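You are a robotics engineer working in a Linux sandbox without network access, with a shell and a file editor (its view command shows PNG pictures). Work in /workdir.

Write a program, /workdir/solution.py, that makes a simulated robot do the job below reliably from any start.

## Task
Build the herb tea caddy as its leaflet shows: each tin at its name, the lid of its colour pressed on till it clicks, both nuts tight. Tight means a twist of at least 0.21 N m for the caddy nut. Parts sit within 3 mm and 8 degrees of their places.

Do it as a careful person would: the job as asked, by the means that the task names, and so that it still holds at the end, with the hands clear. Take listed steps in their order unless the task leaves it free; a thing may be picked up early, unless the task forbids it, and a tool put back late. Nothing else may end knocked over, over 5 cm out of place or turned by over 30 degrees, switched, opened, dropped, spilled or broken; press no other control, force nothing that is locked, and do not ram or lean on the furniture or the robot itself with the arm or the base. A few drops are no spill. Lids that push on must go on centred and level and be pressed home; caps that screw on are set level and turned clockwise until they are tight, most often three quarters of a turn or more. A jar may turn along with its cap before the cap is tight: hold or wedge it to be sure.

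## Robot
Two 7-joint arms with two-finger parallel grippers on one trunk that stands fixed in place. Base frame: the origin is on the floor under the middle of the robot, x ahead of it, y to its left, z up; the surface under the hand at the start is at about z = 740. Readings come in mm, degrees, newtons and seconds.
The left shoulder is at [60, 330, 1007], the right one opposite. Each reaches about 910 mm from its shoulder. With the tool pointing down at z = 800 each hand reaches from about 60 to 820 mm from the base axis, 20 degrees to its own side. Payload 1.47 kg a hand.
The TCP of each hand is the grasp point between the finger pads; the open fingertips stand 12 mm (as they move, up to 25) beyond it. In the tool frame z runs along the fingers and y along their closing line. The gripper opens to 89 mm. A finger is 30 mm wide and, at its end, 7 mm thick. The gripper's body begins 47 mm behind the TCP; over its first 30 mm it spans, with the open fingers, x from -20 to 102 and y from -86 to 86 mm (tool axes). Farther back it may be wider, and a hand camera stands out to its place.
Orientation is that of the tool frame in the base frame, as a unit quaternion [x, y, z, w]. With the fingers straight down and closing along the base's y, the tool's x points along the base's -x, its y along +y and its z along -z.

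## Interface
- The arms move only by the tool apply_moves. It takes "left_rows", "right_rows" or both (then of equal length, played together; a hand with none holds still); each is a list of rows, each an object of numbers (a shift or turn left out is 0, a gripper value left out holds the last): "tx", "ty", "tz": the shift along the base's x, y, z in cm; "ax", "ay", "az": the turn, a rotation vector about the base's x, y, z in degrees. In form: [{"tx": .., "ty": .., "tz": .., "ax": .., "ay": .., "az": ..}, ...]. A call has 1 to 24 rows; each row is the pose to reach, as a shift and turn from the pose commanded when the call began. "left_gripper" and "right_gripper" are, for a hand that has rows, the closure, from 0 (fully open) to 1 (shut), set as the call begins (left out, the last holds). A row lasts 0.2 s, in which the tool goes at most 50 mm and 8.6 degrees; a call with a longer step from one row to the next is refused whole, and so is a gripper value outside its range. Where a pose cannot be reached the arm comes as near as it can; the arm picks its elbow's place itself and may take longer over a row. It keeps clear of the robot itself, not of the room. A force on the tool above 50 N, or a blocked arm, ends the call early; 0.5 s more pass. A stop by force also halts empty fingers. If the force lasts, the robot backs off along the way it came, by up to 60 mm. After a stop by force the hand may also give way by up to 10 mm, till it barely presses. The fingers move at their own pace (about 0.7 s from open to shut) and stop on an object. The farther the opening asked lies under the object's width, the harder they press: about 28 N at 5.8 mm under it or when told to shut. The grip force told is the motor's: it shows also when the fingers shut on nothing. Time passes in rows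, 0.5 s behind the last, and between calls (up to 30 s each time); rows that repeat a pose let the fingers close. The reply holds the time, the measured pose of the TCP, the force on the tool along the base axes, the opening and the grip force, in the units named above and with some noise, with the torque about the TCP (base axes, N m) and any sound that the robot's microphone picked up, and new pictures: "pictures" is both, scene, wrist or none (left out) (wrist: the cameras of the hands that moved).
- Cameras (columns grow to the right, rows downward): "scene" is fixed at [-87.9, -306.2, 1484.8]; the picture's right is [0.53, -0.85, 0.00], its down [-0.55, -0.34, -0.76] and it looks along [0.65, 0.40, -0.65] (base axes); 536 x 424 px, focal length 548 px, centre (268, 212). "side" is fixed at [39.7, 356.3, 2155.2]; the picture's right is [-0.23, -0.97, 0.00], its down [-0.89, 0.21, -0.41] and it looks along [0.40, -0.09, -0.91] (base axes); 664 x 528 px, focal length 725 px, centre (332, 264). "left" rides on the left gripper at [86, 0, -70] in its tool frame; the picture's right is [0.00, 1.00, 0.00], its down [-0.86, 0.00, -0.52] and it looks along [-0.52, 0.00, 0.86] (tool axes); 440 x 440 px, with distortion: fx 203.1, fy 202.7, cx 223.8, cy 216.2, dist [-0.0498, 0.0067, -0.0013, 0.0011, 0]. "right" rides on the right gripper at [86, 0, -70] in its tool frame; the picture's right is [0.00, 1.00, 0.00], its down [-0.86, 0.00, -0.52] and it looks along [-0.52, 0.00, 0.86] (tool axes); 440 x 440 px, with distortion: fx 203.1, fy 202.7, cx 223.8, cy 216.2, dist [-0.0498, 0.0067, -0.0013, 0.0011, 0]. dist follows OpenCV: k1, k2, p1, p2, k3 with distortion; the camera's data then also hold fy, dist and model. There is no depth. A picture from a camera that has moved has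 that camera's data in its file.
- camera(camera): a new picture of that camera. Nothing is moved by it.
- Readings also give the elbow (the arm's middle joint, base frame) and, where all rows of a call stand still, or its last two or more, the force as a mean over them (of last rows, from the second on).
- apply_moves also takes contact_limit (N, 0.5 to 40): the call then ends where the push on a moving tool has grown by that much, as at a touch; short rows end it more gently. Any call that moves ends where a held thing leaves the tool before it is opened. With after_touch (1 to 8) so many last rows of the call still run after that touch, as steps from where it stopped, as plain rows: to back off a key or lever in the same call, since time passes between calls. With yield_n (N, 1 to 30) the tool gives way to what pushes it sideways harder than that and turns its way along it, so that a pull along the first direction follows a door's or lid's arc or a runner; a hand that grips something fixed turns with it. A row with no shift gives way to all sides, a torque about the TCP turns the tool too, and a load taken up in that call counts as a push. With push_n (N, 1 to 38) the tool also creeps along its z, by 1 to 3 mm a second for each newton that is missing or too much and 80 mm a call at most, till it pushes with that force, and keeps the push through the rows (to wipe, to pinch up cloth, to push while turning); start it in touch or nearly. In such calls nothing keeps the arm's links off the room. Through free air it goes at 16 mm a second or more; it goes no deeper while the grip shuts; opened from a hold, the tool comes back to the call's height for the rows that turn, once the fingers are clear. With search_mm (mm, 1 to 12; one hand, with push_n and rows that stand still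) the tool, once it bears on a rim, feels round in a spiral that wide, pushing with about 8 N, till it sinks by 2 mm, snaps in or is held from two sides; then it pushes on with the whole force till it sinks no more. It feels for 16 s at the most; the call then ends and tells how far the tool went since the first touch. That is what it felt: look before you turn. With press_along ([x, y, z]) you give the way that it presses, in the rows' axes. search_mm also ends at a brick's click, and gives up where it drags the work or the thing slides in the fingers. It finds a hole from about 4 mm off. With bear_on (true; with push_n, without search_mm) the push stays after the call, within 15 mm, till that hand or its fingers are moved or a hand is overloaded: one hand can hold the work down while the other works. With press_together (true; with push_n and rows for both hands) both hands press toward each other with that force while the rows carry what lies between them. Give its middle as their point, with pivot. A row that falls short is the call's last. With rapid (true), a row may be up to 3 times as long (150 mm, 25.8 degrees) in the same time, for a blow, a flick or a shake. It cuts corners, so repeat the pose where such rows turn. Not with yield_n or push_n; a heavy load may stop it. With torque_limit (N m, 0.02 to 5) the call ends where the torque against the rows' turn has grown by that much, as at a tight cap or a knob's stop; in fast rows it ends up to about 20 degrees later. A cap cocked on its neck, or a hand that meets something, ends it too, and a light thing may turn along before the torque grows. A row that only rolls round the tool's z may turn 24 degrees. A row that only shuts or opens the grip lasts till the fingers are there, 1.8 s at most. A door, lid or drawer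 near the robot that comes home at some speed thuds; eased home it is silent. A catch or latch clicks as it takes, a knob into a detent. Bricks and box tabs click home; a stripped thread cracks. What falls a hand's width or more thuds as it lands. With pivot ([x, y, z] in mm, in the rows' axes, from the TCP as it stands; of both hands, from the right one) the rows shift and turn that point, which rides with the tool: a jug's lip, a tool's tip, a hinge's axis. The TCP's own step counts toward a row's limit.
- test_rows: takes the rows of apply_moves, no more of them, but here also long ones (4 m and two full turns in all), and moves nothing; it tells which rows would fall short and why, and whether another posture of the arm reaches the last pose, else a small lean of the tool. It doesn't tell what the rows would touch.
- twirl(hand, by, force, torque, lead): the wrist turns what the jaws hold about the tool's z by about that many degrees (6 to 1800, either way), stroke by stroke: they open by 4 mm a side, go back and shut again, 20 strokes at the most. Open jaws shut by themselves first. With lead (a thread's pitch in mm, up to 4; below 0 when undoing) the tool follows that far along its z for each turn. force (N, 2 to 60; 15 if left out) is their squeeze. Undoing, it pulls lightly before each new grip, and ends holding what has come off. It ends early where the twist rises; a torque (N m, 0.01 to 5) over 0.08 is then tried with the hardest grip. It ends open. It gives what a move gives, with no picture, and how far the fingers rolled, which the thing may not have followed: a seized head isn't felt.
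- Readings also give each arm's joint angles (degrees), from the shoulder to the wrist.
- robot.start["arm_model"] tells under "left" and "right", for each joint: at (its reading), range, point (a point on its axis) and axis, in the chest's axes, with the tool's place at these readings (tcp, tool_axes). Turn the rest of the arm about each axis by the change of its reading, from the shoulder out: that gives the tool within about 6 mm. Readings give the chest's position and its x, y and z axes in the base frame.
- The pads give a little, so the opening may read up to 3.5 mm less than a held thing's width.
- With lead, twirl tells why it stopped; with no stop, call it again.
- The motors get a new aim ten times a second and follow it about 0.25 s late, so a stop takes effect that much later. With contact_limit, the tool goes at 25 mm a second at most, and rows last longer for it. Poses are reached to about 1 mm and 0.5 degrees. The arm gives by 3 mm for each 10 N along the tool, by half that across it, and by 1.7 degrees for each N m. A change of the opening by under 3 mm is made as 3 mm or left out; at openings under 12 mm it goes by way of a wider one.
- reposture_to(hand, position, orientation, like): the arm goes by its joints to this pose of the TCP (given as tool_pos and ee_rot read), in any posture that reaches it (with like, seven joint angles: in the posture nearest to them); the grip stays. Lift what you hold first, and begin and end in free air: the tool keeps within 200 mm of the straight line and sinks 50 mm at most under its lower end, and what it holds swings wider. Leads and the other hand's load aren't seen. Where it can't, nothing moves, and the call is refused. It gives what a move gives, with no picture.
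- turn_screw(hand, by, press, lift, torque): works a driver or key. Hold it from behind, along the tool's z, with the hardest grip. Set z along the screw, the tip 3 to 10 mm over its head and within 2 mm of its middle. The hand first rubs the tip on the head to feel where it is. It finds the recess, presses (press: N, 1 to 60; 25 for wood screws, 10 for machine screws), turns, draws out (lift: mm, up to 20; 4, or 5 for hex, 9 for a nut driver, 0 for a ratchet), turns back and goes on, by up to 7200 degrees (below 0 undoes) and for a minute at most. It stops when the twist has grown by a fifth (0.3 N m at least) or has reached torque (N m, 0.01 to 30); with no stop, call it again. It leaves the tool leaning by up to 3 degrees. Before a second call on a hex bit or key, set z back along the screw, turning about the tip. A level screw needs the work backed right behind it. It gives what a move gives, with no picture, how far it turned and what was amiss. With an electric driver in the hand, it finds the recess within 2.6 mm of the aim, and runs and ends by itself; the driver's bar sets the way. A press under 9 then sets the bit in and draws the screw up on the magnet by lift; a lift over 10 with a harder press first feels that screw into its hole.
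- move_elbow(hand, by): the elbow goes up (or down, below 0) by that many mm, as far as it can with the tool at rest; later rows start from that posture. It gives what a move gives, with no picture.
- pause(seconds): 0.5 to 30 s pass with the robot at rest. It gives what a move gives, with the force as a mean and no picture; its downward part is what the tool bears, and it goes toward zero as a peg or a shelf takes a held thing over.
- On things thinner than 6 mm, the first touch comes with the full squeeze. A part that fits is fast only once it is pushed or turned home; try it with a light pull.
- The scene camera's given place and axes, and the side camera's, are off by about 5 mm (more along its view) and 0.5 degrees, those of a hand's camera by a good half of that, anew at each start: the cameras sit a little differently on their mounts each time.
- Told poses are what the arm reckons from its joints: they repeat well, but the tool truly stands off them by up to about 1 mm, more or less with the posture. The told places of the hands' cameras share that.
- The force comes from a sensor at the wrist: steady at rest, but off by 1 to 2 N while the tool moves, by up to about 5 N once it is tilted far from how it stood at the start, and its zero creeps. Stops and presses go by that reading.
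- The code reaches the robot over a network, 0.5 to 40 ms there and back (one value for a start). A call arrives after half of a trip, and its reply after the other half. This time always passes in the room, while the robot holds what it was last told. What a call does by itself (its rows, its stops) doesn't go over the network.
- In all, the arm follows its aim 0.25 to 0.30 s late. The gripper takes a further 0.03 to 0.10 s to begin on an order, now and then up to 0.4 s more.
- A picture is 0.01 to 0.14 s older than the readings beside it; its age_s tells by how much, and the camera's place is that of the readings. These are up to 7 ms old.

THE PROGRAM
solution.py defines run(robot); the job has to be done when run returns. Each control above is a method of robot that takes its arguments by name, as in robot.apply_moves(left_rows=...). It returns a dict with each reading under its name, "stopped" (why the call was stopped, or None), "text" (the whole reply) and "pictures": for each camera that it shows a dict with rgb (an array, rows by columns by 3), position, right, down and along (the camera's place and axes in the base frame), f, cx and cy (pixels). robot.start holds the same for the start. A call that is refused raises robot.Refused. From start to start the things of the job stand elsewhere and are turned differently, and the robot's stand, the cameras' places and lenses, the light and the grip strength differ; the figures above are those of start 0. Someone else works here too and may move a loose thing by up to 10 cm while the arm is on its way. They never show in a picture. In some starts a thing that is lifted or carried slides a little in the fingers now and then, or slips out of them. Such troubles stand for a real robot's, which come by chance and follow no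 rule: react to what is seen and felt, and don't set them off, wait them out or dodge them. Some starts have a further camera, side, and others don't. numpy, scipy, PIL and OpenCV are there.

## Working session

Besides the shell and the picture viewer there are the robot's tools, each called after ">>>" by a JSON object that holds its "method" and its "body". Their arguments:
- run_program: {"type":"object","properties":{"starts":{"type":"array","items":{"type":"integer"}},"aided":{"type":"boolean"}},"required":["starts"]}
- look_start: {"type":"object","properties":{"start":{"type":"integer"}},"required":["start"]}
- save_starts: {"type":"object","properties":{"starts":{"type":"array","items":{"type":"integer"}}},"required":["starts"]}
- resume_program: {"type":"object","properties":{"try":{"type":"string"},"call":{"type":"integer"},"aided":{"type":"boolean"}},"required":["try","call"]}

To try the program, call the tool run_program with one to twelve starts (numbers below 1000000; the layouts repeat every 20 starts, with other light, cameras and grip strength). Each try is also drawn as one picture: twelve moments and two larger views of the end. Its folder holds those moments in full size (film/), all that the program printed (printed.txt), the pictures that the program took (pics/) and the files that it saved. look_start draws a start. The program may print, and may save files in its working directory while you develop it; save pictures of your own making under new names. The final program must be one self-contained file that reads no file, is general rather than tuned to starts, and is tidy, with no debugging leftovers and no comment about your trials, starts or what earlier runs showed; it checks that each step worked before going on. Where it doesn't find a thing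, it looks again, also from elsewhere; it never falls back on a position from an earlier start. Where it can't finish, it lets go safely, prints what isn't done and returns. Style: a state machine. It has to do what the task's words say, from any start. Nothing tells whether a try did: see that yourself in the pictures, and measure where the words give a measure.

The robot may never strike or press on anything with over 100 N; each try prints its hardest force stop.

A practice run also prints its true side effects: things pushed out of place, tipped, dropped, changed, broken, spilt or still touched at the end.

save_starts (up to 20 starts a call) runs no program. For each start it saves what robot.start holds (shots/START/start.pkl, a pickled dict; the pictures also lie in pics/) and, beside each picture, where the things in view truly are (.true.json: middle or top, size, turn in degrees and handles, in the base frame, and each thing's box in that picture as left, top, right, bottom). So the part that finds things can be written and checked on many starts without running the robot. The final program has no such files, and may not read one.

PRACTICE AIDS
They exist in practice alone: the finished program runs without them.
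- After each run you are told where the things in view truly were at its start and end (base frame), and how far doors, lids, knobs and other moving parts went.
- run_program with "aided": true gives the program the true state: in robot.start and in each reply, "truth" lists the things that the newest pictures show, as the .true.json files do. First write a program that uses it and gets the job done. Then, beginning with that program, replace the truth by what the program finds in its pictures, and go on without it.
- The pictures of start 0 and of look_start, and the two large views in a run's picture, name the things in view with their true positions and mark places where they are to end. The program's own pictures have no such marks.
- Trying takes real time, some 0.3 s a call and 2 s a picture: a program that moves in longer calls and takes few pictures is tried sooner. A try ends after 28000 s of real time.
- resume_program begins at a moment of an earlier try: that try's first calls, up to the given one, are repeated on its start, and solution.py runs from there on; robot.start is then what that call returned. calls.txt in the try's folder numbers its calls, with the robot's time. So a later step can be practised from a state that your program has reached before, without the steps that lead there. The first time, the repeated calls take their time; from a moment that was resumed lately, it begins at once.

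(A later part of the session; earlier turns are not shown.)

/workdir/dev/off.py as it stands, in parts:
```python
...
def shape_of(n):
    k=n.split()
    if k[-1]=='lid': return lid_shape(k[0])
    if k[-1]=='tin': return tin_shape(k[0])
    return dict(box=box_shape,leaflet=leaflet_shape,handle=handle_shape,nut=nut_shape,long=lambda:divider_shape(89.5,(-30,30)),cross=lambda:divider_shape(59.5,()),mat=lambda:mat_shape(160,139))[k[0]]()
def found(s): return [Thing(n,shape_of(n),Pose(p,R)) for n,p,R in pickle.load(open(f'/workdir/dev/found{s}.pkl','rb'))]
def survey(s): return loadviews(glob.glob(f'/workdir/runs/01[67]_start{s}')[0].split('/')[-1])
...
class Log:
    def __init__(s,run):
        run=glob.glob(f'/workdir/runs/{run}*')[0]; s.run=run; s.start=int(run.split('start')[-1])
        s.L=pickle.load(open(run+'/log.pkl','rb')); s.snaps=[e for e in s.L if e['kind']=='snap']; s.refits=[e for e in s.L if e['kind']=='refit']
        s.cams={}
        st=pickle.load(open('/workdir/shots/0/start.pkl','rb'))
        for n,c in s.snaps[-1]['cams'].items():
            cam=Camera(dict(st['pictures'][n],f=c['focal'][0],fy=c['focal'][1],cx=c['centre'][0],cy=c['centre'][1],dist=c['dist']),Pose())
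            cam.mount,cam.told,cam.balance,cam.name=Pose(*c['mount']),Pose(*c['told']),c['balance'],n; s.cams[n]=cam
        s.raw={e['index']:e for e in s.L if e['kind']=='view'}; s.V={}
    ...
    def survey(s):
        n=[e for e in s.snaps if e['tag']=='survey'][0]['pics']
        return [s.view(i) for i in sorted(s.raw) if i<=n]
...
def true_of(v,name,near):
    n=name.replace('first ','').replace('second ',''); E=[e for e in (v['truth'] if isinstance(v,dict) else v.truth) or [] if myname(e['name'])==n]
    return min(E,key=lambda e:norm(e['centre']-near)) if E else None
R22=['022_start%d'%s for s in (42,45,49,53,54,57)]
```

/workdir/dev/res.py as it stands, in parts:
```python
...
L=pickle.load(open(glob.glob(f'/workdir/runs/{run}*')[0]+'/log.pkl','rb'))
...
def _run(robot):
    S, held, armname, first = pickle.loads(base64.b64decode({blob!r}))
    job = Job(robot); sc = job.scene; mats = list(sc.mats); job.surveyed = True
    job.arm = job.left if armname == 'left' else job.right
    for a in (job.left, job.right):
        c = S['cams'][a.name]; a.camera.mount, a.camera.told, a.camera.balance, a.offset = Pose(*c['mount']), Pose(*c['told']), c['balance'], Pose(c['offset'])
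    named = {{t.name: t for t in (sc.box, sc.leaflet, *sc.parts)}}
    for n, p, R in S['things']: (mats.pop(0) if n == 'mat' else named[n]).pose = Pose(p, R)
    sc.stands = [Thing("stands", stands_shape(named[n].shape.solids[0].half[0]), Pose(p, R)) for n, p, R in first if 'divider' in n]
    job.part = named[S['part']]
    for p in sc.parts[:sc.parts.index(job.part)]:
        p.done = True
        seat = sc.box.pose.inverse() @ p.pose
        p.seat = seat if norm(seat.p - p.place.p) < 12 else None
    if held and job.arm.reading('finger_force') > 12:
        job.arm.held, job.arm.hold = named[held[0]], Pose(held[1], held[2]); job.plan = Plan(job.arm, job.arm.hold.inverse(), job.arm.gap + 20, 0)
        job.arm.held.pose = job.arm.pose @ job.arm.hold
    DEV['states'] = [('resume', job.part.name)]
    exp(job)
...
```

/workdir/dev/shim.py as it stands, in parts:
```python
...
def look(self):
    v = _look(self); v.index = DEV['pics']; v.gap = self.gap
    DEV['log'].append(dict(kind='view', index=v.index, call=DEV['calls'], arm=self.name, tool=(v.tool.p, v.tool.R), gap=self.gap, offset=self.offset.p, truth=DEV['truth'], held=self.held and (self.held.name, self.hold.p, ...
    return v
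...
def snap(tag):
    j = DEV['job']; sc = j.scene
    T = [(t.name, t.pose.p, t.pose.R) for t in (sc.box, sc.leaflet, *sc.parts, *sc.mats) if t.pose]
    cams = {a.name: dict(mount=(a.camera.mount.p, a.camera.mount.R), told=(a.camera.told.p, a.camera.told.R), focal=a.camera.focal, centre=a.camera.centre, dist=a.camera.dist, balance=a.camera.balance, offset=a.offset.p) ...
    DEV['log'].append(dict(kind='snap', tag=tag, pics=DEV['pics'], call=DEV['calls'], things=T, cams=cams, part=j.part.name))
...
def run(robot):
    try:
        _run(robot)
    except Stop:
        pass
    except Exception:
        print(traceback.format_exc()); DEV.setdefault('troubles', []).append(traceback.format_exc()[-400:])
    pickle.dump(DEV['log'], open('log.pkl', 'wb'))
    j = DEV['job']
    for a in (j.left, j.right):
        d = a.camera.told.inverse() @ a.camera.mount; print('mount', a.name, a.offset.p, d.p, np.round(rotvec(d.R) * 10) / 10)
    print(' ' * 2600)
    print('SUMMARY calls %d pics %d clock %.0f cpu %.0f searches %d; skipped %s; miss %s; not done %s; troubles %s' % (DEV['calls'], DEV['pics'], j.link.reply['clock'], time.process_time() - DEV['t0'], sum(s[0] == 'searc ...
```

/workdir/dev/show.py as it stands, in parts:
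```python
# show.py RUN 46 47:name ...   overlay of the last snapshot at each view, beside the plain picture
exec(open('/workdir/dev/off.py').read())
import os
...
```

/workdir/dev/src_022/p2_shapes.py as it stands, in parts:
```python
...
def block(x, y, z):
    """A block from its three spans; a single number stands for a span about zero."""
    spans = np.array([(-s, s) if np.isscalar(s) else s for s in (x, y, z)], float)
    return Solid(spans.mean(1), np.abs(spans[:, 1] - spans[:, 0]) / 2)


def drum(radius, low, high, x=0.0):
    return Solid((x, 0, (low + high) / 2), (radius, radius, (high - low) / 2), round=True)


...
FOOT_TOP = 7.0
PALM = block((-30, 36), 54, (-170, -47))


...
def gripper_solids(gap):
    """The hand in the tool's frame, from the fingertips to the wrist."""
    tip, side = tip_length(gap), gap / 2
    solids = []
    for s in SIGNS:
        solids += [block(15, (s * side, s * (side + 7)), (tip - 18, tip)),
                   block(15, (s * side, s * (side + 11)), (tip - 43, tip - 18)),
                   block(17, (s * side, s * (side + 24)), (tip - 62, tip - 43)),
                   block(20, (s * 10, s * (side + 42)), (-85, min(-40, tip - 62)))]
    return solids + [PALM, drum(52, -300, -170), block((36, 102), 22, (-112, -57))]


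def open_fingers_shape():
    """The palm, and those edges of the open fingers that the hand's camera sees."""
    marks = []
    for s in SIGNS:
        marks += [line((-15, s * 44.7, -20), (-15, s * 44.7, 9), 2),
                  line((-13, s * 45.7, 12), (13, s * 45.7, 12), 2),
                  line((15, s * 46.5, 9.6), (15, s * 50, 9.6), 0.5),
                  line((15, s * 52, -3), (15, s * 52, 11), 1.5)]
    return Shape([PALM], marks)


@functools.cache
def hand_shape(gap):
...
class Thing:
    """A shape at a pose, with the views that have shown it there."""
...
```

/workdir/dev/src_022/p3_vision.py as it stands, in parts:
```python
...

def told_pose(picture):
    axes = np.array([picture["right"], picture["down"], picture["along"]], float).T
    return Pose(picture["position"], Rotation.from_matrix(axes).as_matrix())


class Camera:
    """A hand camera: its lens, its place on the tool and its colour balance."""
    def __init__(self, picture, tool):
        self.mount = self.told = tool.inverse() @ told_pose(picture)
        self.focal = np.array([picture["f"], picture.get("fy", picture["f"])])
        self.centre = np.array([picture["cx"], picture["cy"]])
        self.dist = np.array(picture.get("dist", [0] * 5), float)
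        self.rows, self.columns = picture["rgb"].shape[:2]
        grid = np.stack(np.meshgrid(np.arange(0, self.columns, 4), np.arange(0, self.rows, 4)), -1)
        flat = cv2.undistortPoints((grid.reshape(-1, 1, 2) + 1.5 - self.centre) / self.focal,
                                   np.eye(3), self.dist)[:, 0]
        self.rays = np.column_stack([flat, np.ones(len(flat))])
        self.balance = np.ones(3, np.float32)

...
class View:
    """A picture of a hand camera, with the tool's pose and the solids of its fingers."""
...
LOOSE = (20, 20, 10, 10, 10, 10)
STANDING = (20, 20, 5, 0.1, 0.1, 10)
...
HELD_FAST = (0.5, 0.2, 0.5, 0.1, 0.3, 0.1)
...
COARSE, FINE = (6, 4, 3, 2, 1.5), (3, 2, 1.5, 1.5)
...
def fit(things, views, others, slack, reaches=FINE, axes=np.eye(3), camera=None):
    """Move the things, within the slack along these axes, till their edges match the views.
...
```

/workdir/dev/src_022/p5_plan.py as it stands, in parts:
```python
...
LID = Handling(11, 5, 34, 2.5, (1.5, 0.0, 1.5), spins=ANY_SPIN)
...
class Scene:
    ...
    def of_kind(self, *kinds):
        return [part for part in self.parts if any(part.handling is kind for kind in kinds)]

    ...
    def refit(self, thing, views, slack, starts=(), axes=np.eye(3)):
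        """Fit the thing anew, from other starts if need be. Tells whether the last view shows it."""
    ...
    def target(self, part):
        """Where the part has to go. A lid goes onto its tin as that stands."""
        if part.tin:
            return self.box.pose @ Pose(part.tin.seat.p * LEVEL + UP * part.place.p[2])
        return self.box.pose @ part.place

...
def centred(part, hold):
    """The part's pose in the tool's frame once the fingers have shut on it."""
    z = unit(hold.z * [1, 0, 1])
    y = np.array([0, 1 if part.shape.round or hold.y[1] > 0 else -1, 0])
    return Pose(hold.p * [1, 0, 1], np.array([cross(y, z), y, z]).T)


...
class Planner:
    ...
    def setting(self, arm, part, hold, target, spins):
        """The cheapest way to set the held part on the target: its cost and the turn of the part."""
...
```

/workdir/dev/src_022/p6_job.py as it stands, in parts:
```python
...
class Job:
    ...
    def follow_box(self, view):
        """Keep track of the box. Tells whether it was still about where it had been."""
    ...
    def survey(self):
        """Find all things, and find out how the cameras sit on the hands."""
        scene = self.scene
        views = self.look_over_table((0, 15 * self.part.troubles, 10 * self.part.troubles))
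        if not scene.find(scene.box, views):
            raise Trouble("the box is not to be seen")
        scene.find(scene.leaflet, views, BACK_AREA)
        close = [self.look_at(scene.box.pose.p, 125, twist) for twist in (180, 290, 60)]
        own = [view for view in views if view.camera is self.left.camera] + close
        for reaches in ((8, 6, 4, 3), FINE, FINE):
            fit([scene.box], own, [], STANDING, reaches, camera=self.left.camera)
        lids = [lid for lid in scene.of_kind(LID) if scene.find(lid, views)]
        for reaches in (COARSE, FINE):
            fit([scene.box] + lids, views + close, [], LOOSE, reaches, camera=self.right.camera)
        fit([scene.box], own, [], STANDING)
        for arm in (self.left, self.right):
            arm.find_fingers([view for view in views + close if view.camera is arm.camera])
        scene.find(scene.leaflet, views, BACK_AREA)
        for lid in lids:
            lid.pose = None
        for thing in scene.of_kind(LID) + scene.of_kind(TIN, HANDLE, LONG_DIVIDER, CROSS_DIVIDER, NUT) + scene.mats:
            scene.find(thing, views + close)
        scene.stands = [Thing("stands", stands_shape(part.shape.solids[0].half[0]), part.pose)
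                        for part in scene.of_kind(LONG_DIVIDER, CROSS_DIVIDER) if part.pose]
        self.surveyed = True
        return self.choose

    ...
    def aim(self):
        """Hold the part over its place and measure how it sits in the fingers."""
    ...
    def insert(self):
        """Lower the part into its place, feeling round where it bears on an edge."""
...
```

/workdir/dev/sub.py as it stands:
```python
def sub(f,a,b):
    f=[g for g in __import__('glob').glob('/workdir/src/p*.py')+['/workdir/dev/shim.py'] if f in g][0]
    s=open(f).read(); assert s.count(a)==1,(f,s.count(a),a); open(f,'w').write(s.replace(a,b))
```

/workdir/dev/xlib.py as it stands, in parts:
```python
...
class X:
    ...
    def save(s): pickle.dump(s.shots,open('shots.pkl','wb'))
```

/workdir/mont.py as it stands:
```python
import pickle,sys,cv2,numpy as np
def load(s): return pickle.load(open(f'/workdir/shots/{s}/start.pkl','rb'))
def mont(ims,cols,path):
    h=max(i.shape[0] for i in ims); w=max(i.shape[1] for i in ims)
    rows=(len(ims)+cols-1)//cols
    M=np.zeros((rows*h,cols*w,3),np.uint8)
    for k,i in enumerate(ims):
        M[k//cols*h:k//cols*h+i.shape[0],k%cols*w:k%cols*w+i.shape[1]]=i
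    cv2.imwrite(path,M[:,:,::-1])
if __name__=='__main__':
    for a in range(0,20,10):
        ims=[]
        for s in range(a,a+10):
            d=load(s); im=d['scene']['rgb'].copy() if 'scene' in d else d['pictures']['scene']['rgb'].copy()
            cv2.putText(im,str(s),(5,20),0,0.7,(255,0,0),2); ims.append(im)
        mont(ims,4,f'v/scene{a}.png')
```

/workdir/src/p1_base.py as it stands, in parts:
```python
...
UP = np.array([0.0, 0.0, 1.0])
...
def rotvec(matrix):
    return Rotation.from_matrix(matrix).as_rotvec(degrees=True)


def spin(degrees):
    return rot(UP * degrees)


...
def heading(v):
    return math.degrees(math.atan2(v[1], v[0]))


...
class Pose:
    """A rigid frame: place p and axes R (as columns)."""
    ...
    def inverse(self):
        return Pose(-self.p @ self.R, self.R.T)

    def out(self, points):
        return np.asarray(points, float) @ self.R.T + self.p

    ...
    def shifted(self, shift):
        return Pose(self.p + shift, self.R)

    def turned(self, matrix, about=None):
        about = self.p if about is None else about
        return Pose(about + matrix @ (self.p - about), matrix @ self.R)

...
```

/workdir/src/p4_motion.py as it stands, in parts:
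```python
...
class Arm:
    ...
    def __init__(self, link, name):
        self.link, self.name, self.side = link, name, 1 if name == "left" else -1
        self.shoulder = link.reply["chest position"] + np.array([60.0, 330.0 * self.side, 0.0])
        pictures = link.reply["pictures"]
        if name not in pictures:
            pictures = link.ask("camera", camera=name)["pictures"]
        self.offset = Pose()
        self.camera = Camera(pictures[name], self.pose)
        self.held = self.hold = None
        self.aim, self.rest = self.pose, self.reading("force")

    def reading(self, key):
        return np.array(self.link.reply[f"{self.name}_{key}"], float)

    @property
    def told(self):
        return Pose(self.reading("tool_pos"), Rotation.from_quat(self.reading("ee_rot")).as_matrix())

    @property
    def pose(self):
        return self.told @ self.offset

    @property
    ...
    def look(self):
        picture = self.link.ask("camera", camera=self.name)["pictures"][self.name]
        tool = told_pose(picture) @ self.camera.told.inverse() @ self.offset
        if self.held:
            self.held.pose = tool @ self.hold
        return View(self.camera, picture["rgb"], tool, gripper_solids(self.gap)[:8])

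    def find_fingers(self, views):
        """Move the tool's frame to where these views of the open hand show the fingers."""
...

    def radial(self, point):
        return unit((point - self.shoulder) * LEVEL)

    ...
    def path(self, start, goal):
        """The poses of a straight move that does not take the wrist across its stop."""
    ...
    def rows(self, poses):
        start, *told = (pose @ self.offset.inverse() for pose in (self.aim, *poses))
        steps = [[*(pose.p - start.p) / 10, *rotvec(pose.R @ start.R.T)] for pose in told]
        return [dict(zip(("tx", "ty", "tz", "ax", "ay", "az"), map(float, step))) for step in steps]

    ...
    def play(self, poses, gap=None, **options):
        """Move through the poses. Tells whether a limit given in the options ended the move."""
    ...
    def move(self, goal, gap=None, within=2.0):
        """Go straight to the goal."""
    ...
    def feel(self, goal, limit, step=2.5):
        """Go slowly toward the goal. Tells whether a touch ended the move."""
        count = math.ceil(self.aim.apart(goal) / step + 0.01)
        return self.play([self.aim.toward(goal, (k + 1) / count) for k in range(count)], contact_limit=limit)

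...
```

```bash
cd /workdir && export OMP_NUM_THREADS=1 OPENBLAS_NUM_THREADS=1; cat > /tmp/conv.py <<'EOF'
import sys,re,shutil; sys.path.insert(0,'/workdir/dev')
from off import *
for r in R22+['022_start40','022_start44','022_start46','022_start51']:
    try: L=Log(r)
    except Exception as e: print(r,'no log'); continue
    T=open(L.run+'/printed.txt').read(); shutil.copy(L.run+'/log.pkl',L.run+'/log_old.pkl')
    C={int(m[0]):np.array(m[1:4],float) for m in re.findall(r'#(\d+) \w n\d+ .*?-> \[(\S+) (\S+) (\S+)\|',T)}
    sc=L.scene(tag='survey'); V=L.survey(); B0=sc.box.pose.p
    for i,e in L.raw.items():
        c=e['call']
        while c not in C: c-=1
        e['tool']=(C[c],e['tool'][1]); e.pop('offset')
    for v in V: v.tool=Pose(*L.raw[v.index]['tool'])
    cam=L.cams['left']; own=[v for v in V if v.camera is cam]
    for k in range(3): fit([sc.box],own,[],STANDING,COARSE,camera=cam)
    lids=[l for l in sc.of_kind(LID) if l.pose]
    for k in range(3): fit([sc.box]+lids,V,[],LOOSE,COARSE,camera=L.cams['right'])
    fit([sc.box],own,[],STANDING); w=sc.box.pose.p-B0
    for s in L.snaps:
        s['things']=[(n,p+w,R) for n,p,R in s['things']]
        for n,c in s['cams'].items(): c['mount']=(L.cams[n].mount.p,L.cams[n].mount.R)
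    for e in L.refits: e['before']=(e['before'][0]+w,e['before'][1])
    pickle.dump(L.L,open(L.run+'/log.pkl','wb')); print(r,w)
EOF
python /tmp/conv.py; cat > /tmp/e.py <<'EOF'
import sys,re; sys.path.insert(0,'/workdir/dev')
from sub import sub
sub('p4','''        self.offset = Pose()
''','')
sub('p4','''    def told(self):
        return Pose(self.reading("tool_pos"), Rotation.from_quat(self.reading("ee_rot")).as_matrix())

    @property
    def pose(self):
        return self.told @ self.offset
''','''    def pose(self):
        return Pose(self.reading("tool_pos"), Rotation.from_quat(self.reading("ee_rot")).as_matrix())
''')
s=open('/workdir/src/p4_motion.py').read()
a=s.index('        tool = told_pose(picture) @ self.camera.told'); b=s.index('    def radial(')
s=s[:a]+'''        return View(self.camera, picture["rgb"], self.pose, gripper_solids(self.gap)[:8])

'''+s[b:]
open('/workdir/src/p4_motion.py','w').write(s)
sub('p4','''        start, *told = (pose @ self.offset.inverse() for pose in (self.aim, *poses))
        steps = [[*(pose.p - start.p) / 10, *rotvec(pose.R @ start.R.T)] for pose in told]
''','''        steps = [[*(pose.p - self.aim.p) / 10, *rotvec(pose.R @ self.aim.R.T)] for pose in poses]
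''')
sub('p3','''def told_pose(picture):
    axes = np.array([picture["right"], picture["down"], picture["along"]], float).T
    return Pose(picture["position"], Rotation.from_matrix(axes).as_matrix())


''','')
sub('p3','''        self.mount = self.told = tool.inverse() @ told_pose(picture)
''','''        axes = Rotation.from_matrix(np.array([picture["right"], picture["down"], picture["along"]], float).T)
        self.mount = tool.inverse() @ Pose(picture["position"], axes.as_matrix())
''')
s=open('/workdir/src/p2_shapes.py').read()
a=s.index('def open_fingers_shape'); b=s.index('@functools.cache')
open('/workdir/src/p2_shapes.py','w').write(s[:a]+s[b:])
sub('p2','''PALM = block((-30, 36), 54, (-170, -47))
''','')
sub('p2','''    return solids + [PALM, drum(52, -300, -170), block((36, 102), 22, (-112, -57))]''','''    return solids + [block((-30, 36), 54, (-170, -47)), drum(52, -300, -170), block((36, 102), 22, (-112, -57))]''')
sub('p6','''        for arm in (self.left, self.right):
            arm.find_fingers([view for view in views + close if view.camera is arm.camera])
''','')
sub('shim',''' offset=self.offset.p,''','')
sub('shim','''told=(a.camera.told.p, a.camera.told.R), ''','')
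sub('shim',''', offset=a.offset.p)''',')')
sub('shim','''        d = a.camera.told.inverse() @ a.camera.mount; print('mount', a.name, a.offset.p, d.p, np.round(rotvec(d.R) * 10) / 10)
''','''        print('mount', a.name, a.camera.mount.p)
''')
def fsub(f,a,b):
    s=open(f).read(); assert s.count(a)==1,(f,a); open(f,'w').write(s.replace(a,b))
fsub('/workdir/dev/res.py',"a.camera.mount, a.camera.told, a.camera.balance, a.offset = Pose(*c['mount']), Pose(*c['told']), c['balance'], Pose(c['offset'])","a.camera.mount, a.camera.balance = Pose(*c['mount']), c['balance']")
fsub('/workdir/dev/off.py',"cam.mount,cam.told,cam.balance,cam.name=Pose(*c['mount']),Pose(*c['told']),c['balance'],n","cam.mount,cam.balance,cam.name=Pose(*c['mount']),c['balance'],n")
EOF
python /tmp/e.py; cat > dev/x3.py <<'EOF'
def hover(job):
    arm, part, scene = job.arm, job.part, job.scene
    job.turn = job.planner.setting(arm, part, arm.hold, scene.target(part), part.handling.spins)[1]
    arm.move(job.goal().shifted(UP * 60)); arm.rest = arm.reading('force')
    view = arm.look(); scene.refit(part, [view], HELD_FAST, (), view.tool.R); arm.hold = view.tool.inverse() @ part.pose
    job.follow_box(view)
    return job.goal()
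def exp(job):
    arm, part = job.arm, job.part
    arm.hold = centred(part, arm.hold)
    for along, across, yaw in [(0,0,0),(0,0,0),(0,0,0),(0,.4,0),(0,-.4,0),(.6,0,0),(-.6,0,0),(0,.8,0),(0,-.8,0),(1.1,0,0),(-1.1,0,0),(0,0,0)]:
        goal = hover(job); T = goal @ arm.hold
        tool = T.turned(spin(yaw)).shifted(T.x * along + T.y * across) @ arm.hold.inverse()
        arm.play([tool.shifted(UP * z) for z in (58, 52, 47)]); t0 = arm.reading('wrist_torque')
        hit = arm.feel(tool.shifted(UP * 22), 2, 2)
        c = T.inverse() @ arm.pose @ arm.hold
        print('TRY along%.1f across%.1f -> hit %d at %s yaw %.2f F%s T%s' % (along, across, hit, np.round(c.p - UP * 36.5, 2).tolist(), heading(c.x), arm.load @ T.R, np.round((arm.reading('wrist_torque') - t0) @ T.R * 100)))
        arm.play([arm.aim.shifted(UP * z) for z in (3, 8, 16, 26)])
EOF
python dev/res.py 022_start54 43 dev/x3.py
```

```text
022_start42 [ 0.2  1.1 -0.3]
022_start45 [-0.8  0.4 -0.4]
022_start49 [ 1.   0.5 -0.9]
022_start53 [ 0.9 -0.5 -0.2]
022_start54 [-1.  -1.1 -0.1]
022_start57 [ 0.7 -1.1  0.1]
022_start40 no log
022_start44 no log
022_start46 no log
022_start51 no log
1760 lines
```

>>> {"method": "resume_program", "body": {"try": "022_start54", "call": 43, "aided": true}}

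```text
start 54: the program ran to its end; ended at 177 s after 62 calls; force stops 0; side effects: caddy long is still touched; picture: runs/025_start54/film.png
truly, at the start (base frame, mm): herb caddy box middle [518.0, 206.0, 774.0], turned 93.0 degrees; long divider middle [540.0, 510.0, 767.0], turned -90.0 degrees; cross divider middle [620.0, 582.0, 767.0], turned -90.0 degrees; cross divider middle [620.0, 438.0, 767.0], turned -90.0 degrees; chamomile tin middle [860.0, -133.0, 770.0], turned 57.0 degrees; mint tin middle [780.0, -124.0, 770.0], turned -165.0 degrees; horchata tin middle [705.0, -18.0, 779.0], turned -90.0 degrees; aniseed tin middle [636.0, -275.0, 763.0], turned -180.0 degrees; guayusa tin middle [623.0, -100.0, 779.0], turned -90.0 degrees; verbena tin middle [623.0, -18.0, 779.0], turned -90.0 degrees; caddy handle middle [705.0, 510.0, 790.0], turned -90.0 degrees; yellow tin lid middle [491.0, -250.0, 752.0], turned -6.0 degrees; green tin lid middle [465.0, -100.0, 756.0], turned -90.0 degrees; pink tin lid middle [462.0, 3.0, 756.0], turned 175.0 degrees; blue tin lid middle [588.0, -170.0, 756.0], turned 174.0 degrees; purple tin lid middle [543.0, -100.0, 756.0], turned -90.0 degrees
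truly, at the end (base frame, mm): herb caddy box middle [518.0, 206.0, 774.0], turned 93.0 degrees; long divider middle [518.0, 205.0, 833.0], turned 94.0 degrees; cross divider middle [620.0, 582.0, 767.0], turned -90.0 degrees; cross divider middle [620.0, 438.0, 767.0], turned -90.0 degrees; chamomile tin middle [860.0, -133.0, 770.0], turned 57.0 degrees; mint tin middle [780.0, -124.0, 770.0], turned -165.0 degrees; horchata tin middle [705.0, -18.0, 779.0], turned -90.0 degrees; aniseed tin middle [636.0, -275.0, 763.0], turned -180.0 degrees; guayusa tin middle [623.0, -100.0, 779.0], turned -90.0 degrees; verbena tin middle [623.0, -18.0, 779.0], turned -90.0 degrees; caddy handle middle [705.0, 510.0, 790.0], turned -90.0 degrees; yellow tin lid middle [491.0, -250.0, 752.0], turned -6.0 degrees; green tin lid middle [465.0, -100.0, 756.0], turned -90.0 degrees; pink tin lid middle [462.0, 3.0, 756.0], turned 175.0 degrees; blue tin lid middle [588.0, -170.0, 756.0], turned 174.0 degrees; purple tin lid middle [543.0, -100.0, 756.0], turned -90.0 degrees
                                                                                                                                                                                                                                                                                                                                                                                                                                                                                                                                                                                                                                                                                                                                                                                                                                                                                                                                                                                                                                                                                                                                                                                                                                                                                                                                                                      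                                                                                                                                                                                                                                                                                                                                                                                                                                                                                                                                                                                                                                                                                                                                                                                                                                                                                                                                                                                                                                                       
SUMMARY calls 62 pics 14 clock 177 cpu 2 searches 0; skipped None; miss None; not done ['long divider', 'first cross divider', 'second cross divider']; troubles None
```

```bash
cd /workdir; grep -E 'TRY|true long|Error' runs/025_start54/printed.txt | cut -c1-170
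```

```text
        true long divider d[ 0.1 -1.   1.6] tilt0(0) yaw0.2 
TRY along0.0 across0.0 -> hit 1 at [-0.37, 0.29, 1.44] yaw -0.02 F[0.  0.1 0.7] T[-2.  8.  1.]
        true long divider d[-0.1 -0.3  1. ] tilt0(0) yaw0.3 
TRY along0.0 across0.0 -> hit 1 at [0.02, 0.6, 0.67] yaw -0.09 F[ 0.7 -0.3  0.7] T[-1.  5.  1.]
        true long divider d[-0.2 -0.5  1.5] tilt0(0) yaw0.3 
TRY along0.0 across0.0 -> hit 0 at [0.29, 0.42, -15.34] yaw -0.12 F[-0.  -0.1 -0. ] T[ 2. -1. -0.]
        true long divider d[-0.4  0.5  0.7] tilt0(0) yaw0.2 
TRY along0.0 across0.4 -> hit 1 at [0.17, 0.52, -0.87] yaw 0.18 F[ 0.   0.2 -0.1] T[ 3. -1. -1.]
        true long divider d[-0.   0.2  0.6] tilt0(0) yaw-0.5 
TRY along0.0 across-0.4 -> hit 0 at [0.14, 0.01, -14.5] yaw -0.08 F[ 0.3 -0.   0.1] T[-1.  4.  0.]
        true long divider d[-0.2  0.2  1. ] tilt0(0) yaw0.2 
TRY along0.6 across0.0 -> hit 1 at [0.57, -0.26, -0.49] yaw 0.15 F[-0.4 -0.3 -0. ] T[ 0.  5. -3.]
        true long divider d[0.3 0.4 1. ] tilt0(0) yaw-0.5 
TRY along-0.6 across0.0 -> hit 0 at [-0.31, 0.33, -14.26] yaw -0.15 F[ 0.3 -0.3  0.4] T[1. 4. 0.]
        true long divider d[-0.2  0.3 -0.3] tilt0(0) yaw0.1 
TRY along0.0 across0.8 -> hit 1 at [0.45, 0.52, -1.3] yaw 0.26 F[-0.1 -0.4  0.8] T[-0.  0. -4.]
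        true long divider d[ 0.3 -0.1 -0.2] tilt0(0) yaw-0.4 
TRY along0.0 across-0.8 -> hit 1 at [-0.28, -0.3, -6.1] yaw -0.17 F[ 0.3  1.3 -0.4] T[4. 3. 1.]
        true long divider d[0.1 0.2 0.5] tilt0(0) yaw0.1 
TRY along1.1 across0.0 -> hit 1 at [1.17, 0.14, -0.11] yaw -0.22 F[-0.8 -0.3  1.1] T[-3. -3. -2.]
        true long divider d[ 0.3  1.  -0.3] tilt0(0) yaw0.1 
TRY along-1.1 across0.0 -> hit 1 at [-0.55, -0.1, -1.56] yaw 0.16 F[ 0.5 -0.3  0.1] T[-2. -2.  1.]
        true long divider d[-0.   1.1  3.7] tilt0(0) yaw-0.5 MISS
TRY along0.0 across0.0 -> hit 1 at [0.34, 0.21, 2.08] yaw 0.21 F[ 0.2 -0.3  0.2] T[2. 1. 2.]
```

```bash
cd /workdir && for r in runs/02[012]_start*; do grep -n -B3 -E 'TROUBLE.*(left the fingers|left the tool|held thing)' $r/printed.txt | grep -E '#|TROUBLE' | sed "s|^|$(basename $r) |; s/  */ /g" | cut -c1-330; done; grep -h -o -E 'heard[^|]*' runs/02[012]_start*/printed.txt | cut -c1-60 | sort | uniq -c; for r in runs/022*; do echo $r $(grep -c 'PICK:' $r/printed.txt); done
```

```text
021_start0 86- #56 l n2 {'left_gripper': 1.0} -> [626.6 479.0 792.7|91.0/0.7] F[0.0, 0.2, -0.1] T0.01 g8.1/28 
021_start0 87- #57 l n7 -> [626.8 478.9 863.4|91.0/0.8] F[-0.4, 0.1, 0.4] T0.00 g0.0/23 stopped in row 7 (left hand): the held thing left the tool; the commanded pose is now the measured one
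021_start0 88: !!TROUBLE the first cross divider left the fingers
021_start0 169- #113 l n2 {'left_gripper': 1.0} -> [692.5 -29.0 816.9|-29.8/8.2] F[0.2, 0.1, 0.3] T-0.01 g45.2/28 
021_start0 170- #114 l n7 -> [692.6 -29.2 887.8|-29.8/8.3] F[0.0, 0.2, 0.7] T0.00 g4.0/3 stopped in row 7 (left hand): the held thing left the tool; the commanded pose is now the measured one
021_start0 171: !!TROUBLE the pink tin left the fingers
021_start0 501- #320 l n2 {'contact_limit': 4} -> [542.6 264.2 814.7|18.3/2.3] F[0.4, 0.1, 0.0] T-0.01 g66.0/0 
021_start0 502- #321 l n2 {'left_gripper': 1.0} -> [542.4 264.4 815.0|18.3/2.4] F[0.5, -0.1, -0.1] T-0.01 g45.6/28 
021_start0 503- #322 l n7 -> [543.1 264.7 859.4|18.3/2.6] F[0.3, 0.5, -0.2] T-0.02 g17.2/3 stopped in row 5 (left hand): the held thing left the tool; the commanded pose is now the measured one
021_start0 504: !!TROUBLE the green tin left the fingers
021_start34 60- #40 l n2 {'left_gripper': 1.0} -> [539.0 510.8 792.8|90.2/0.8] F[1.3, -0.2, -0.1] T-0.02 g8.0/28 
021_start34 61- #41 l n7 -> [538.6 510.5 845.6|90.2/0.8] F[0.1, -0.1, -0.3] T-0.01 g0.0/23 stopped in row 6 (left hand): the held thing left the tool; the commanded pose is now the measured one
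021_start34 62: !!TROUBLE the long divider left the fingers
022_start42 1108- #709 l n1 {'contact_limit': 4} -> [521.8 -115.4 778.4|-44.1/9.1] F[-0.8, 0.3, 0.0] T0.01 g47.6/0 
022_start42 1109- #710 l n2 {'left_gripper': 1.0} -> [521.9 -115.4 778.5|-44.1/9.1] F[-0.7, 0.4, 0.3] T0.01 g26.9/28 
022_start42 1110- #712 l n7 -> [521.4 -115.8 848.5|-44.1/9.1] F[-0.5, 0.1, 0.0] T0.02 g0.0/23 stopped in row 7 (left hand): the held thing left the tool; the commanded pose is now the measured one
022_start42 1111: !!TROUBLE the first nut left the fingers
022_start42 1366- #949 l n7 -> [732.1 147.4 891.6|8.9/3.5] F[-2.7, -1.3, -10.8] T0.07 g28.1/28 
022_start42 1368- #950 l n15 -> [717.2 126.7 931.8|4.8/4.6] F[-0.3, 0.0, -1.0] T0.02 g0.0/20 heard: thud|stopped in row 3 (left hand): the held thing left the tool; the commanded pose is now the measured one
022_start42 1369: !!TROUBLE the first nut left the fingers
022_start44 1684- #960 l n19 -> [621.6 205.3 954.4|-47.8/2.5] F[-0.1, -0.2, 0.9] T0.00 g0.0/23 heard: thud|stopped in row 9 (left hand): the held thing left the tool; the commanded pose is now the measured one
022_start44 1685: !!TROUBLE the second nut left the fingers
022_start49 1624- #1022 l n7 -> [466.0 143.9 898.9|-35.3/1.6] F[2.7, -2.4, -9.6] T-0.02 g26.6/28 
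022_start49 1626- #1023 l n13 -> [614.1 203.5 921.6|-15.2/6.7] F[0.5, -1.4, 0.4] T-0.01 g0.0/21 heard: thud|stopped in row 7 (left hand): the held thing left the tool; the commanded pose is now the measured one
022_start49 1627: !!TROUBLE the second nut left the fingers
022_start54 740- #458 l n2 {'left_gripper': 1.0} -> [630.8 -7.7 813.2|-31.0/0.2] F[-0.3, 0.2, 0.3] T-0.02 g46.0/28 
022_start54 741- #460 l n7 -> [630.5 -8.3 883.2|-30.9/0.1] F[-0.4, 0.4, 0.1] T-0.03 g0.0/22 stopped in row 7 (left hand): the held thing left the tool; the commanded pose is now the measured one
022_start54 742: !!TROUBLE the blue tin left the fingers
022_start57 907- #553 r n7 -> [535.4 -242.9 843.0|-29.3/12.0] F[0.0, -0.2, -0.1] T0.03 g49.3/27 
022_start57 909- #554 r n15 -> [480.0 -48.1 872.0|34.2/8.5] F[0.6, 0.2, 0.0] T0.03 g5.6/3 heard: thud|stopped in row 13 (right hand): the held thing left the tool; the commanded pose is now the measured one
022_start57 910: !!TROUBLE the blue lid left the fingers
     42 heard: snap
      4 heard: thud
runs/022_start40 4
runs/022_start42 31
runs/022_start44 23
runs/022_start45 22
runs/022_start46 3
runs/022_start49 35
runs/022_start51 4
runs/022_start53 25
runs/022_start54 25
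runs/022_start57 24
```

```bash
cd /workdir && W=170 ./lg 021_start0 'TROUBLE the first cross divider left' 9; W=170 ./lg 021_start34 'TROUBLE the long divider left' 9;  W=170 ./lg 021_start0 'TROUBLE the pink tin left' 9; W=170 ./lg 022_start54 'TROUBLE the blue tin left' 12; W=170 ./lg 022_start57 'TROUBLE the blue lid left' 12; W=170 ./lg 022_start44 'TROUBLE the second nut left' 1; sed -n 1670,1684p runs/022_start44/printed.txt | cut -c1-170
```

```text
!!TROUBLE the first cross divider left the fingers
first cross divider: the first cross divider left the fingers
RECOVER: first cross divider  (t 130)
#58 l n2 {gr0.91} -> [626.8 478.8 863.0|91.0/0.7] F[-0.1, 0.1, 0.0] T0.00 g8.1/0 
#59 l n2  -> [626.9 478.8 865.2|91.0/0.7] F[-0.1, 0.0, 0.2] T0.01 g8.1/0 
SEARCH: first cross divider  (t 132)
#60 l n22 {gr0.0} -> [626.7 457.7 958.7|-63.0/0.3] F[0.0, 0.3, -0.1] T0.00 g88.8/0 
#61 l n6 {gr0.0} -> [628.2 452.1 979.8|-97.5/0.2] F[0.1, 0.0, -0.2] T0.00 g88.8/0 
#63 l n17 {gr0.0} -> [627.4 453.0 979.8|12.2/0.3] F[0.0, 0.2, 0.0] T0.00 g88.8/0 
!!TROUBLE the long divider left the fingers
long divider: the long divider left the fingers
RECOVER: long divider  (t 101)
#42 l n2 {gr0.91} -> [538.5 510.4 846.1|90.2/0.8] F[0.2, -0.2, -0.2] T-0.01 g8.0/0 
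#43 l n2  -> [538.8 510.7 864.5|90.2/0.8] F[0.3, -0.1, -0.2] T0.00 g8.0/0 
SEARCH: long divider  (t 103)
#44 l n22 {gr0.0} -> [538.3 510.8 962.4|-61.8/0.3] F[-0.1, 0.1, -0.7] T0.00 g88.5/0 
#45 l n5 {gr0.0} -> [538.7 510.2 979.7|-89.4/0.2] F[0.1, 0.0, -0.3] T-0.01 g88.5/0 
#47 l n17 {gr0.0} -> [538.7 510.5 979.8|20.6/0.3] F[0.1, 0.0, -0.5] T-0.01 g88.5/0 
!!TROUBLE the pink tin left the fingers
pink tin: the pink tin left the fingers
RECOVER: pink tin  (t 240)
#115 l n2  -> [692.6 -29.2 887.7|-29.8/8.3] F[0.2, 0.1, 0.3] T0.00 g0.0/20 
SEARCH: pink tin  (t 241)
#116 l n19  -> [299.3 520.7 1060.3|38.3/0.1] F[0.1, -0.1, 0.0] T0.00 g0.0/19 
#117 r n17 {gr0.0} -> [666.4 -43.7 977.7|-84.7/7.7] F[0.0, 0.6, 0.1] T0.00 g88.8/0 
#119 r n17 {gr0.0} -> [666.8 -43.6 978.2|25.5/8.3] F[0.0, 0.6, 0.4] T-0.01 g88.8/0 
#121 r n17 {gr0.0} -> [666.9 -43.3 977.9|134.7/8.3] F[0.2, 0.3, 0.3] T0.00 g88.8/0 
!!TROUBLE the blue tin left the fingers
blue tin: the blue tin left the fingers
RECOVER: blue tin  (t 970)
#461 l n2 {gr0.91} -> [630.1 -8.6 882.8|-30.9/0.1] F[-0.5, 0.5, 0.0] T-0.04 g7.9/0 
#462 l n2  -> [630.1 -8.6 882.8|-30.9/0.1] F[-0.4, 0.5, 0.1] T-0.03 g7.9/0 
SEARCH: blue tin  (t 972)
#463 l n18  -> [299.7 521.8 1060.3|38.5/0.2] F[-0.3, 0.1, 0.1] T-0.03 g7.9/0 
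#464 r n17 {gr0.0} -> [628.9 -7.3 980.1|-80.8/0.2] F[0.2, 0.0, -0.6] T0.04 g88.8/0 
#466 r n17 {gr0.0} -> [627.4 -8.7 981.1|29.5/0.5] F[-0.2, 0.0, 0.0] T0.04 g88.8/0 
#468 r n17 {gr0.0} -> [629.7 -10.2 980.0|139.4/0.1] F[0.0, -0.2, -0.2] T0.04 g88.8/0 
refit box v103(3) ok e0.55 c0.79 d[ 0.6 -0.6 -0. ] r[ 0.   0.  -0.3] -> [521.9 208.8 790.1|92.5/0.0]
true box d[ 1.9 -0.2  1.1] yaw-0.5
!!TROUBLE the blue lid left the fingers
blue lid: the blue lid left the fingers
RECOVER: blue lid  (t 1044)
#555 r n2  -> [479.9 -48.0 872.1|34.1/8.5] F[0.5, 0.5, -0.5] T0.02 g0.0/21 
SEARCH: blue lid  (t 1045)
#556 r n17 {gr0.0} -> [482.2 -45.7 980.9|-76.0/0.3] F[0.1, 0.3, -0.7] T0.01 g88.7/0 
#558 r n17 {gr0.0} -> [482.6 -46.3 979.9|33.9/0.5] F[-0.2, -0.2, 0.0] T0.02 g88.7/0 
#560 r n17 {gr0.0} -> [483.7 -46.6 980.1|143.8/0.3] F[-0.1, -0.2, -0.1] T0.02 g88.7/0 
refit box v146(3) ok e0.94 c0.78 d[ 0.6 -1.3 -0. ] r[ 0.  -0.  -0.2] -> [518.3 202.1 789.4|-123.5/0.0]
true box d[-0.7  0.1  0.4] yaw-0.5
find blue lid e0.86 c1.00 [499.8 -68.6 761.7|0.0/1.7] 1s
LOCATE: blue lid  (t 1058)
!!TROUBLE the second nut left the fingers
      #952 l n2 {'left_gripper': 1.0} -> [678.9 200.7 828.0|8.9/7.1] F[1.1, -3.0, 0.9] T-0.03 g27.6/28 
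      #954 l n7  -> [675.8 202.5 890.6|9.0/7.7] F[-2.7, -0.1, -9.1] T-0.06 g27.2/28 
  AIM: second nut  (call 954, pic 203, clock 1953, cpu 189)
      #955 l n6  -> [682.5 195.7 865.5|-8.9/2.2] F[5.2, -1.5, -4.3] T0.01 g26.8/28 
      #956 l n2  -> [676.2 197.5 855.4|-8.5/3.8] F[4.1, -1.0, -5.1] T0.01 g26.8/28 
    refit second nut v204(1) FAIL e0.51 c0.45 d[0. 0. 0.] r[0. 0. 0.] -> [676.0 198.3 842.6|171.5/0.2]
UNSEEN in the fingers
    refit box v204(1) ok e0.37 c0.49 d[-7.5  1.6  0. ] r[ 0. -0. -0.] -> [547.7 215.7 790.8|171.4/0.1]
        true box d[-9.3  0.7 -9.2] yaw0.4
      #958 l n6  -> [670.0 198.4 857.6|-8.5/3.2] F[5.6, -1.8, -3.9] T0.03 g26.8/28 
    refit second nut v205(1) ok e0.55 c0.46 d[0.2 0.  0.3] r[-0.   0.1  0. ] -> [670.1 199.0 844.2|171.5/0.6]
    refit box v205(1) FAIL e0.15 c0.34 d[0. 0. 0.] r[0. 0. 0.] -> [547.7 215.7 790.8|171.4/0.1]
        true box d[ -3.3  -0.3 -10.2] yaw0.4
The box is not where it was.
      #960 l n19  -> [621.6 205.3 954.4|-47.8/2.5] F[-0.1, -0.2, 0.9] T0.00 g0.0/23 heard: thud|stopped in row 9 (left hand): the held thing left the tool; the commanded 
```

```bash
cd /workdir && for r in 021_start0 021_start34 022_start54 022_start42; do echo == $r; grep -n -E 'left the fingers|find |SUMMARY' runs/$r/printed.txt | awk '/left the fingers/{f=1} f' | grep -v TROUBLE | cut -c1-150 | head -8; grep -E '^    find (first cross|long|pink tin|blue tin|first nut)' runs/$r/printed.txt | head -5; done; export OMP_NUM_THREADS=1; python - <<'EOF'
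import sys; sys.path.insert(0,'/workdir/dev')
from off import *
# slide statistics from truth: in-hand z error at aim vs. after the grip
for r in R22:
    L=Log(r); out=[]
    for i,e in L.raw.items():
        if e['state'][0]=='aim' and e['held'] and L.raw[i-1]['state'][0]=='pick':
            n,p,R=e['held']; t=Thing(n,shape_of(n.replace('first ','').replace('second ','')),Pose(*e['tool'])@Pose(p,R)); q=true_of(e,n,t.middle)
            if q:
                d=t.middle-q['centre']
                if abs(d[2]-1)>1.7 or q['tilt']>t.tilt+2.5: out.append('%s v%d dz%.1f t%d'%(n,i,d[2]-1,q['tilt']))
    print(r,out)
EOF
```

```text
== 021_start0
89:first cross divider: the first cross divider left the fingers
99:    find first cross divider e0.91 c0.86 [627.0 464.4 785.8|90.4/0.1] 1s
172:pink tin: the pink tin left the fingers
181:    find pink tin e0.82 c0.94 [695.3 -31.6 806.9|-0.1/0.1] 1s
245:    find green tin e0.72 c0.62 [562.2 99.7 799.4|-0.1/0.4] 2s
317:    find green tin e0.70 c0.68 [651.8 96.4 799.5|0.0/0.8] 1s
505:green tin: the green tin left the fingers
513:    find green tin NONE 0s
    find long divider e0.90 c0.94 [546.0 523.1 786.0|90.8/0.3] 2s
    find first cross divider e0.90 c0.90 [627.0 452.8 786.0|90.9/0.1] 2s
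    find pink tin e0.81 c0.91 [695.0 -29.8 810.3|-0.0/0.3] 4s
    find blue tin e0.65 c0.82 [619.3 -253.7 801.3|0.2/0.6] 2s
    find first nut e0.85 c0.78 [453.8 452.9 762.7|-0.0/0.3] 2s
== 021_start34
63:long divider: the long divider left the fingers
73:    find long divider e0.91 c0.91 [538.6 510.8 784.9|90.2/0.2] 1s
531:SUMMARY calls 354 pics 61 clock 793 cpu 104 searches 1; not done ['second cross divider', 'pink tin', 'green tin']; troubles ['long divider/pick: 
    find long divider e0.89 c0.94 [538.3 511.0 785.5|90.1/0.3] 2s
    find first cross divider e0.89 c0.88 [618.6 439.6 785.0|90.0/0.3] 2s
    find pink tin e0.78 c0.84 [704.5 -16.1 810.8|-0.0/0.3] 3s
    find blue tin e0.59 c0.53 [636.7 -288.6 765.8|83.5/90.0] 5s
    find first nut e0.83 c0.82 [460.1 516.9 763.1|0.0/0.2] 2s
== 022_start54
743:blue tin: the blue tin left the fingers
754:    find blue tin e0.70 c0.80 [631.1 -8.3 804.0|0.3/0.6] 1s
1604:SUMMARY calls 1096 pics 187 clock 2379 cpu 233 searches 1; skipped ['long divider', 'second cross divider']; miss ['cross divider/aim', 'cross di
    find long divider e0.85 c0.97 [541.1 511.2 785.8|90.0/0.4] 3s
    find first cross divider e0.88 c0.92 [621.2 439.8 786.1|89.9/0.1] 2s
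    find pink tin e0.82 c0.83 [706.9 -16.3 809.6|-0.0/0.2] 3s
    find blue tin e0.60 c0.52 [638.6 -289.3 765.1|80.1/90.0] 7s
    find first nut e0.83 c0.81 [462.9 517.1 763.0|-0.0/0.2] 2s
== 022_start42
1112:first nut: the first nut left the fingers
1123:    find first nut e0.82 c0.95 [519.5 -115.8 764.5|-0.0/0.0] 1s
1370:first nut: the first nut left the fingers
1380:    find first nut e0.67 c0.38 [670.4 302.6 760.3|-1.4/20.1] 13s
1470:SUMMARY calls 993 pics 229 clock 2092 cpu 246 searches 2; skipped ['second cross divider', 'first nut', 'second nut']; miss ['long divider/aim', 
    find long divider e0.86 c0.91 [590.1 409.0 786.5|90.0/0.1] 4s
    find first cross divider e0.91 c0.93 [670.1 481.1 786.6|90.0/0.4] 3s
    find pink tin e0.81 c0.85 [754.9 -118.6 811.7|0.0/0.4] 4s
    find blue tin e0.70 c0.88 [693.6 -306.9 809.0|-0.2/0.2] 3s
    find first nut e0.86 c0.69 [482.1 432.4 763.4|-0.0/0.2] 2s
022_start42 ['green tin v67 dz-1.8 t1', 'orange tin v91 dz-1.0 t3', 'pink lid v124 dz2.1 t2', 'blue lid v170 dz1.3 t3']
022_start45 []
022_start49 ['yellow lid v135 dz0.5 t3']
022_start53 ['green tin v50 dz-2.3 t0', 'green tin v56 dz-2.1 t0', 'purple tin v90 dz-1.7 t0', 'handle v176 dz-2.7 t1']
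022_start54 ['first cross divider v26 dz3.7 t7', 'second cross divider v33 dz30.7 t22', 'pink tin v41 dz-0.1 t3', 'blue tin v95 dz-1.8 t1', 'yellow lid v128 dz-0.3 t4']
022_start57 ['first cross divider v24 dz3.4 t4', 'orange tin v73 dz6.7 t0']
```

```bash
cd /workdir && export OMP_NUM_THREADS=1; cat > /tmp/a.py <<'EOF'
import sys; sys.path.insert(0,'/workdir/dev')
from off import *
from PIL import Image
ims=[]
for s,i in ((54,18),(54,25),(54,26),(54,33),(42,30),(42,182)):
    L=Log('022_start%d'%s); v=L.view(i); im=cv2.resize(v.rgb[:,70:380],None,fx=1.25,fy=1.25,interpolation=cv2.INTER_CUBIC); ims.append(im)
Image.fromarray(np.vstack([np.hstack(ims[:3]),np.hstack(ims[3:])])).save('/tmp/a.png')
EOF
python /tmp/a.py
```

```text
(no output)
```

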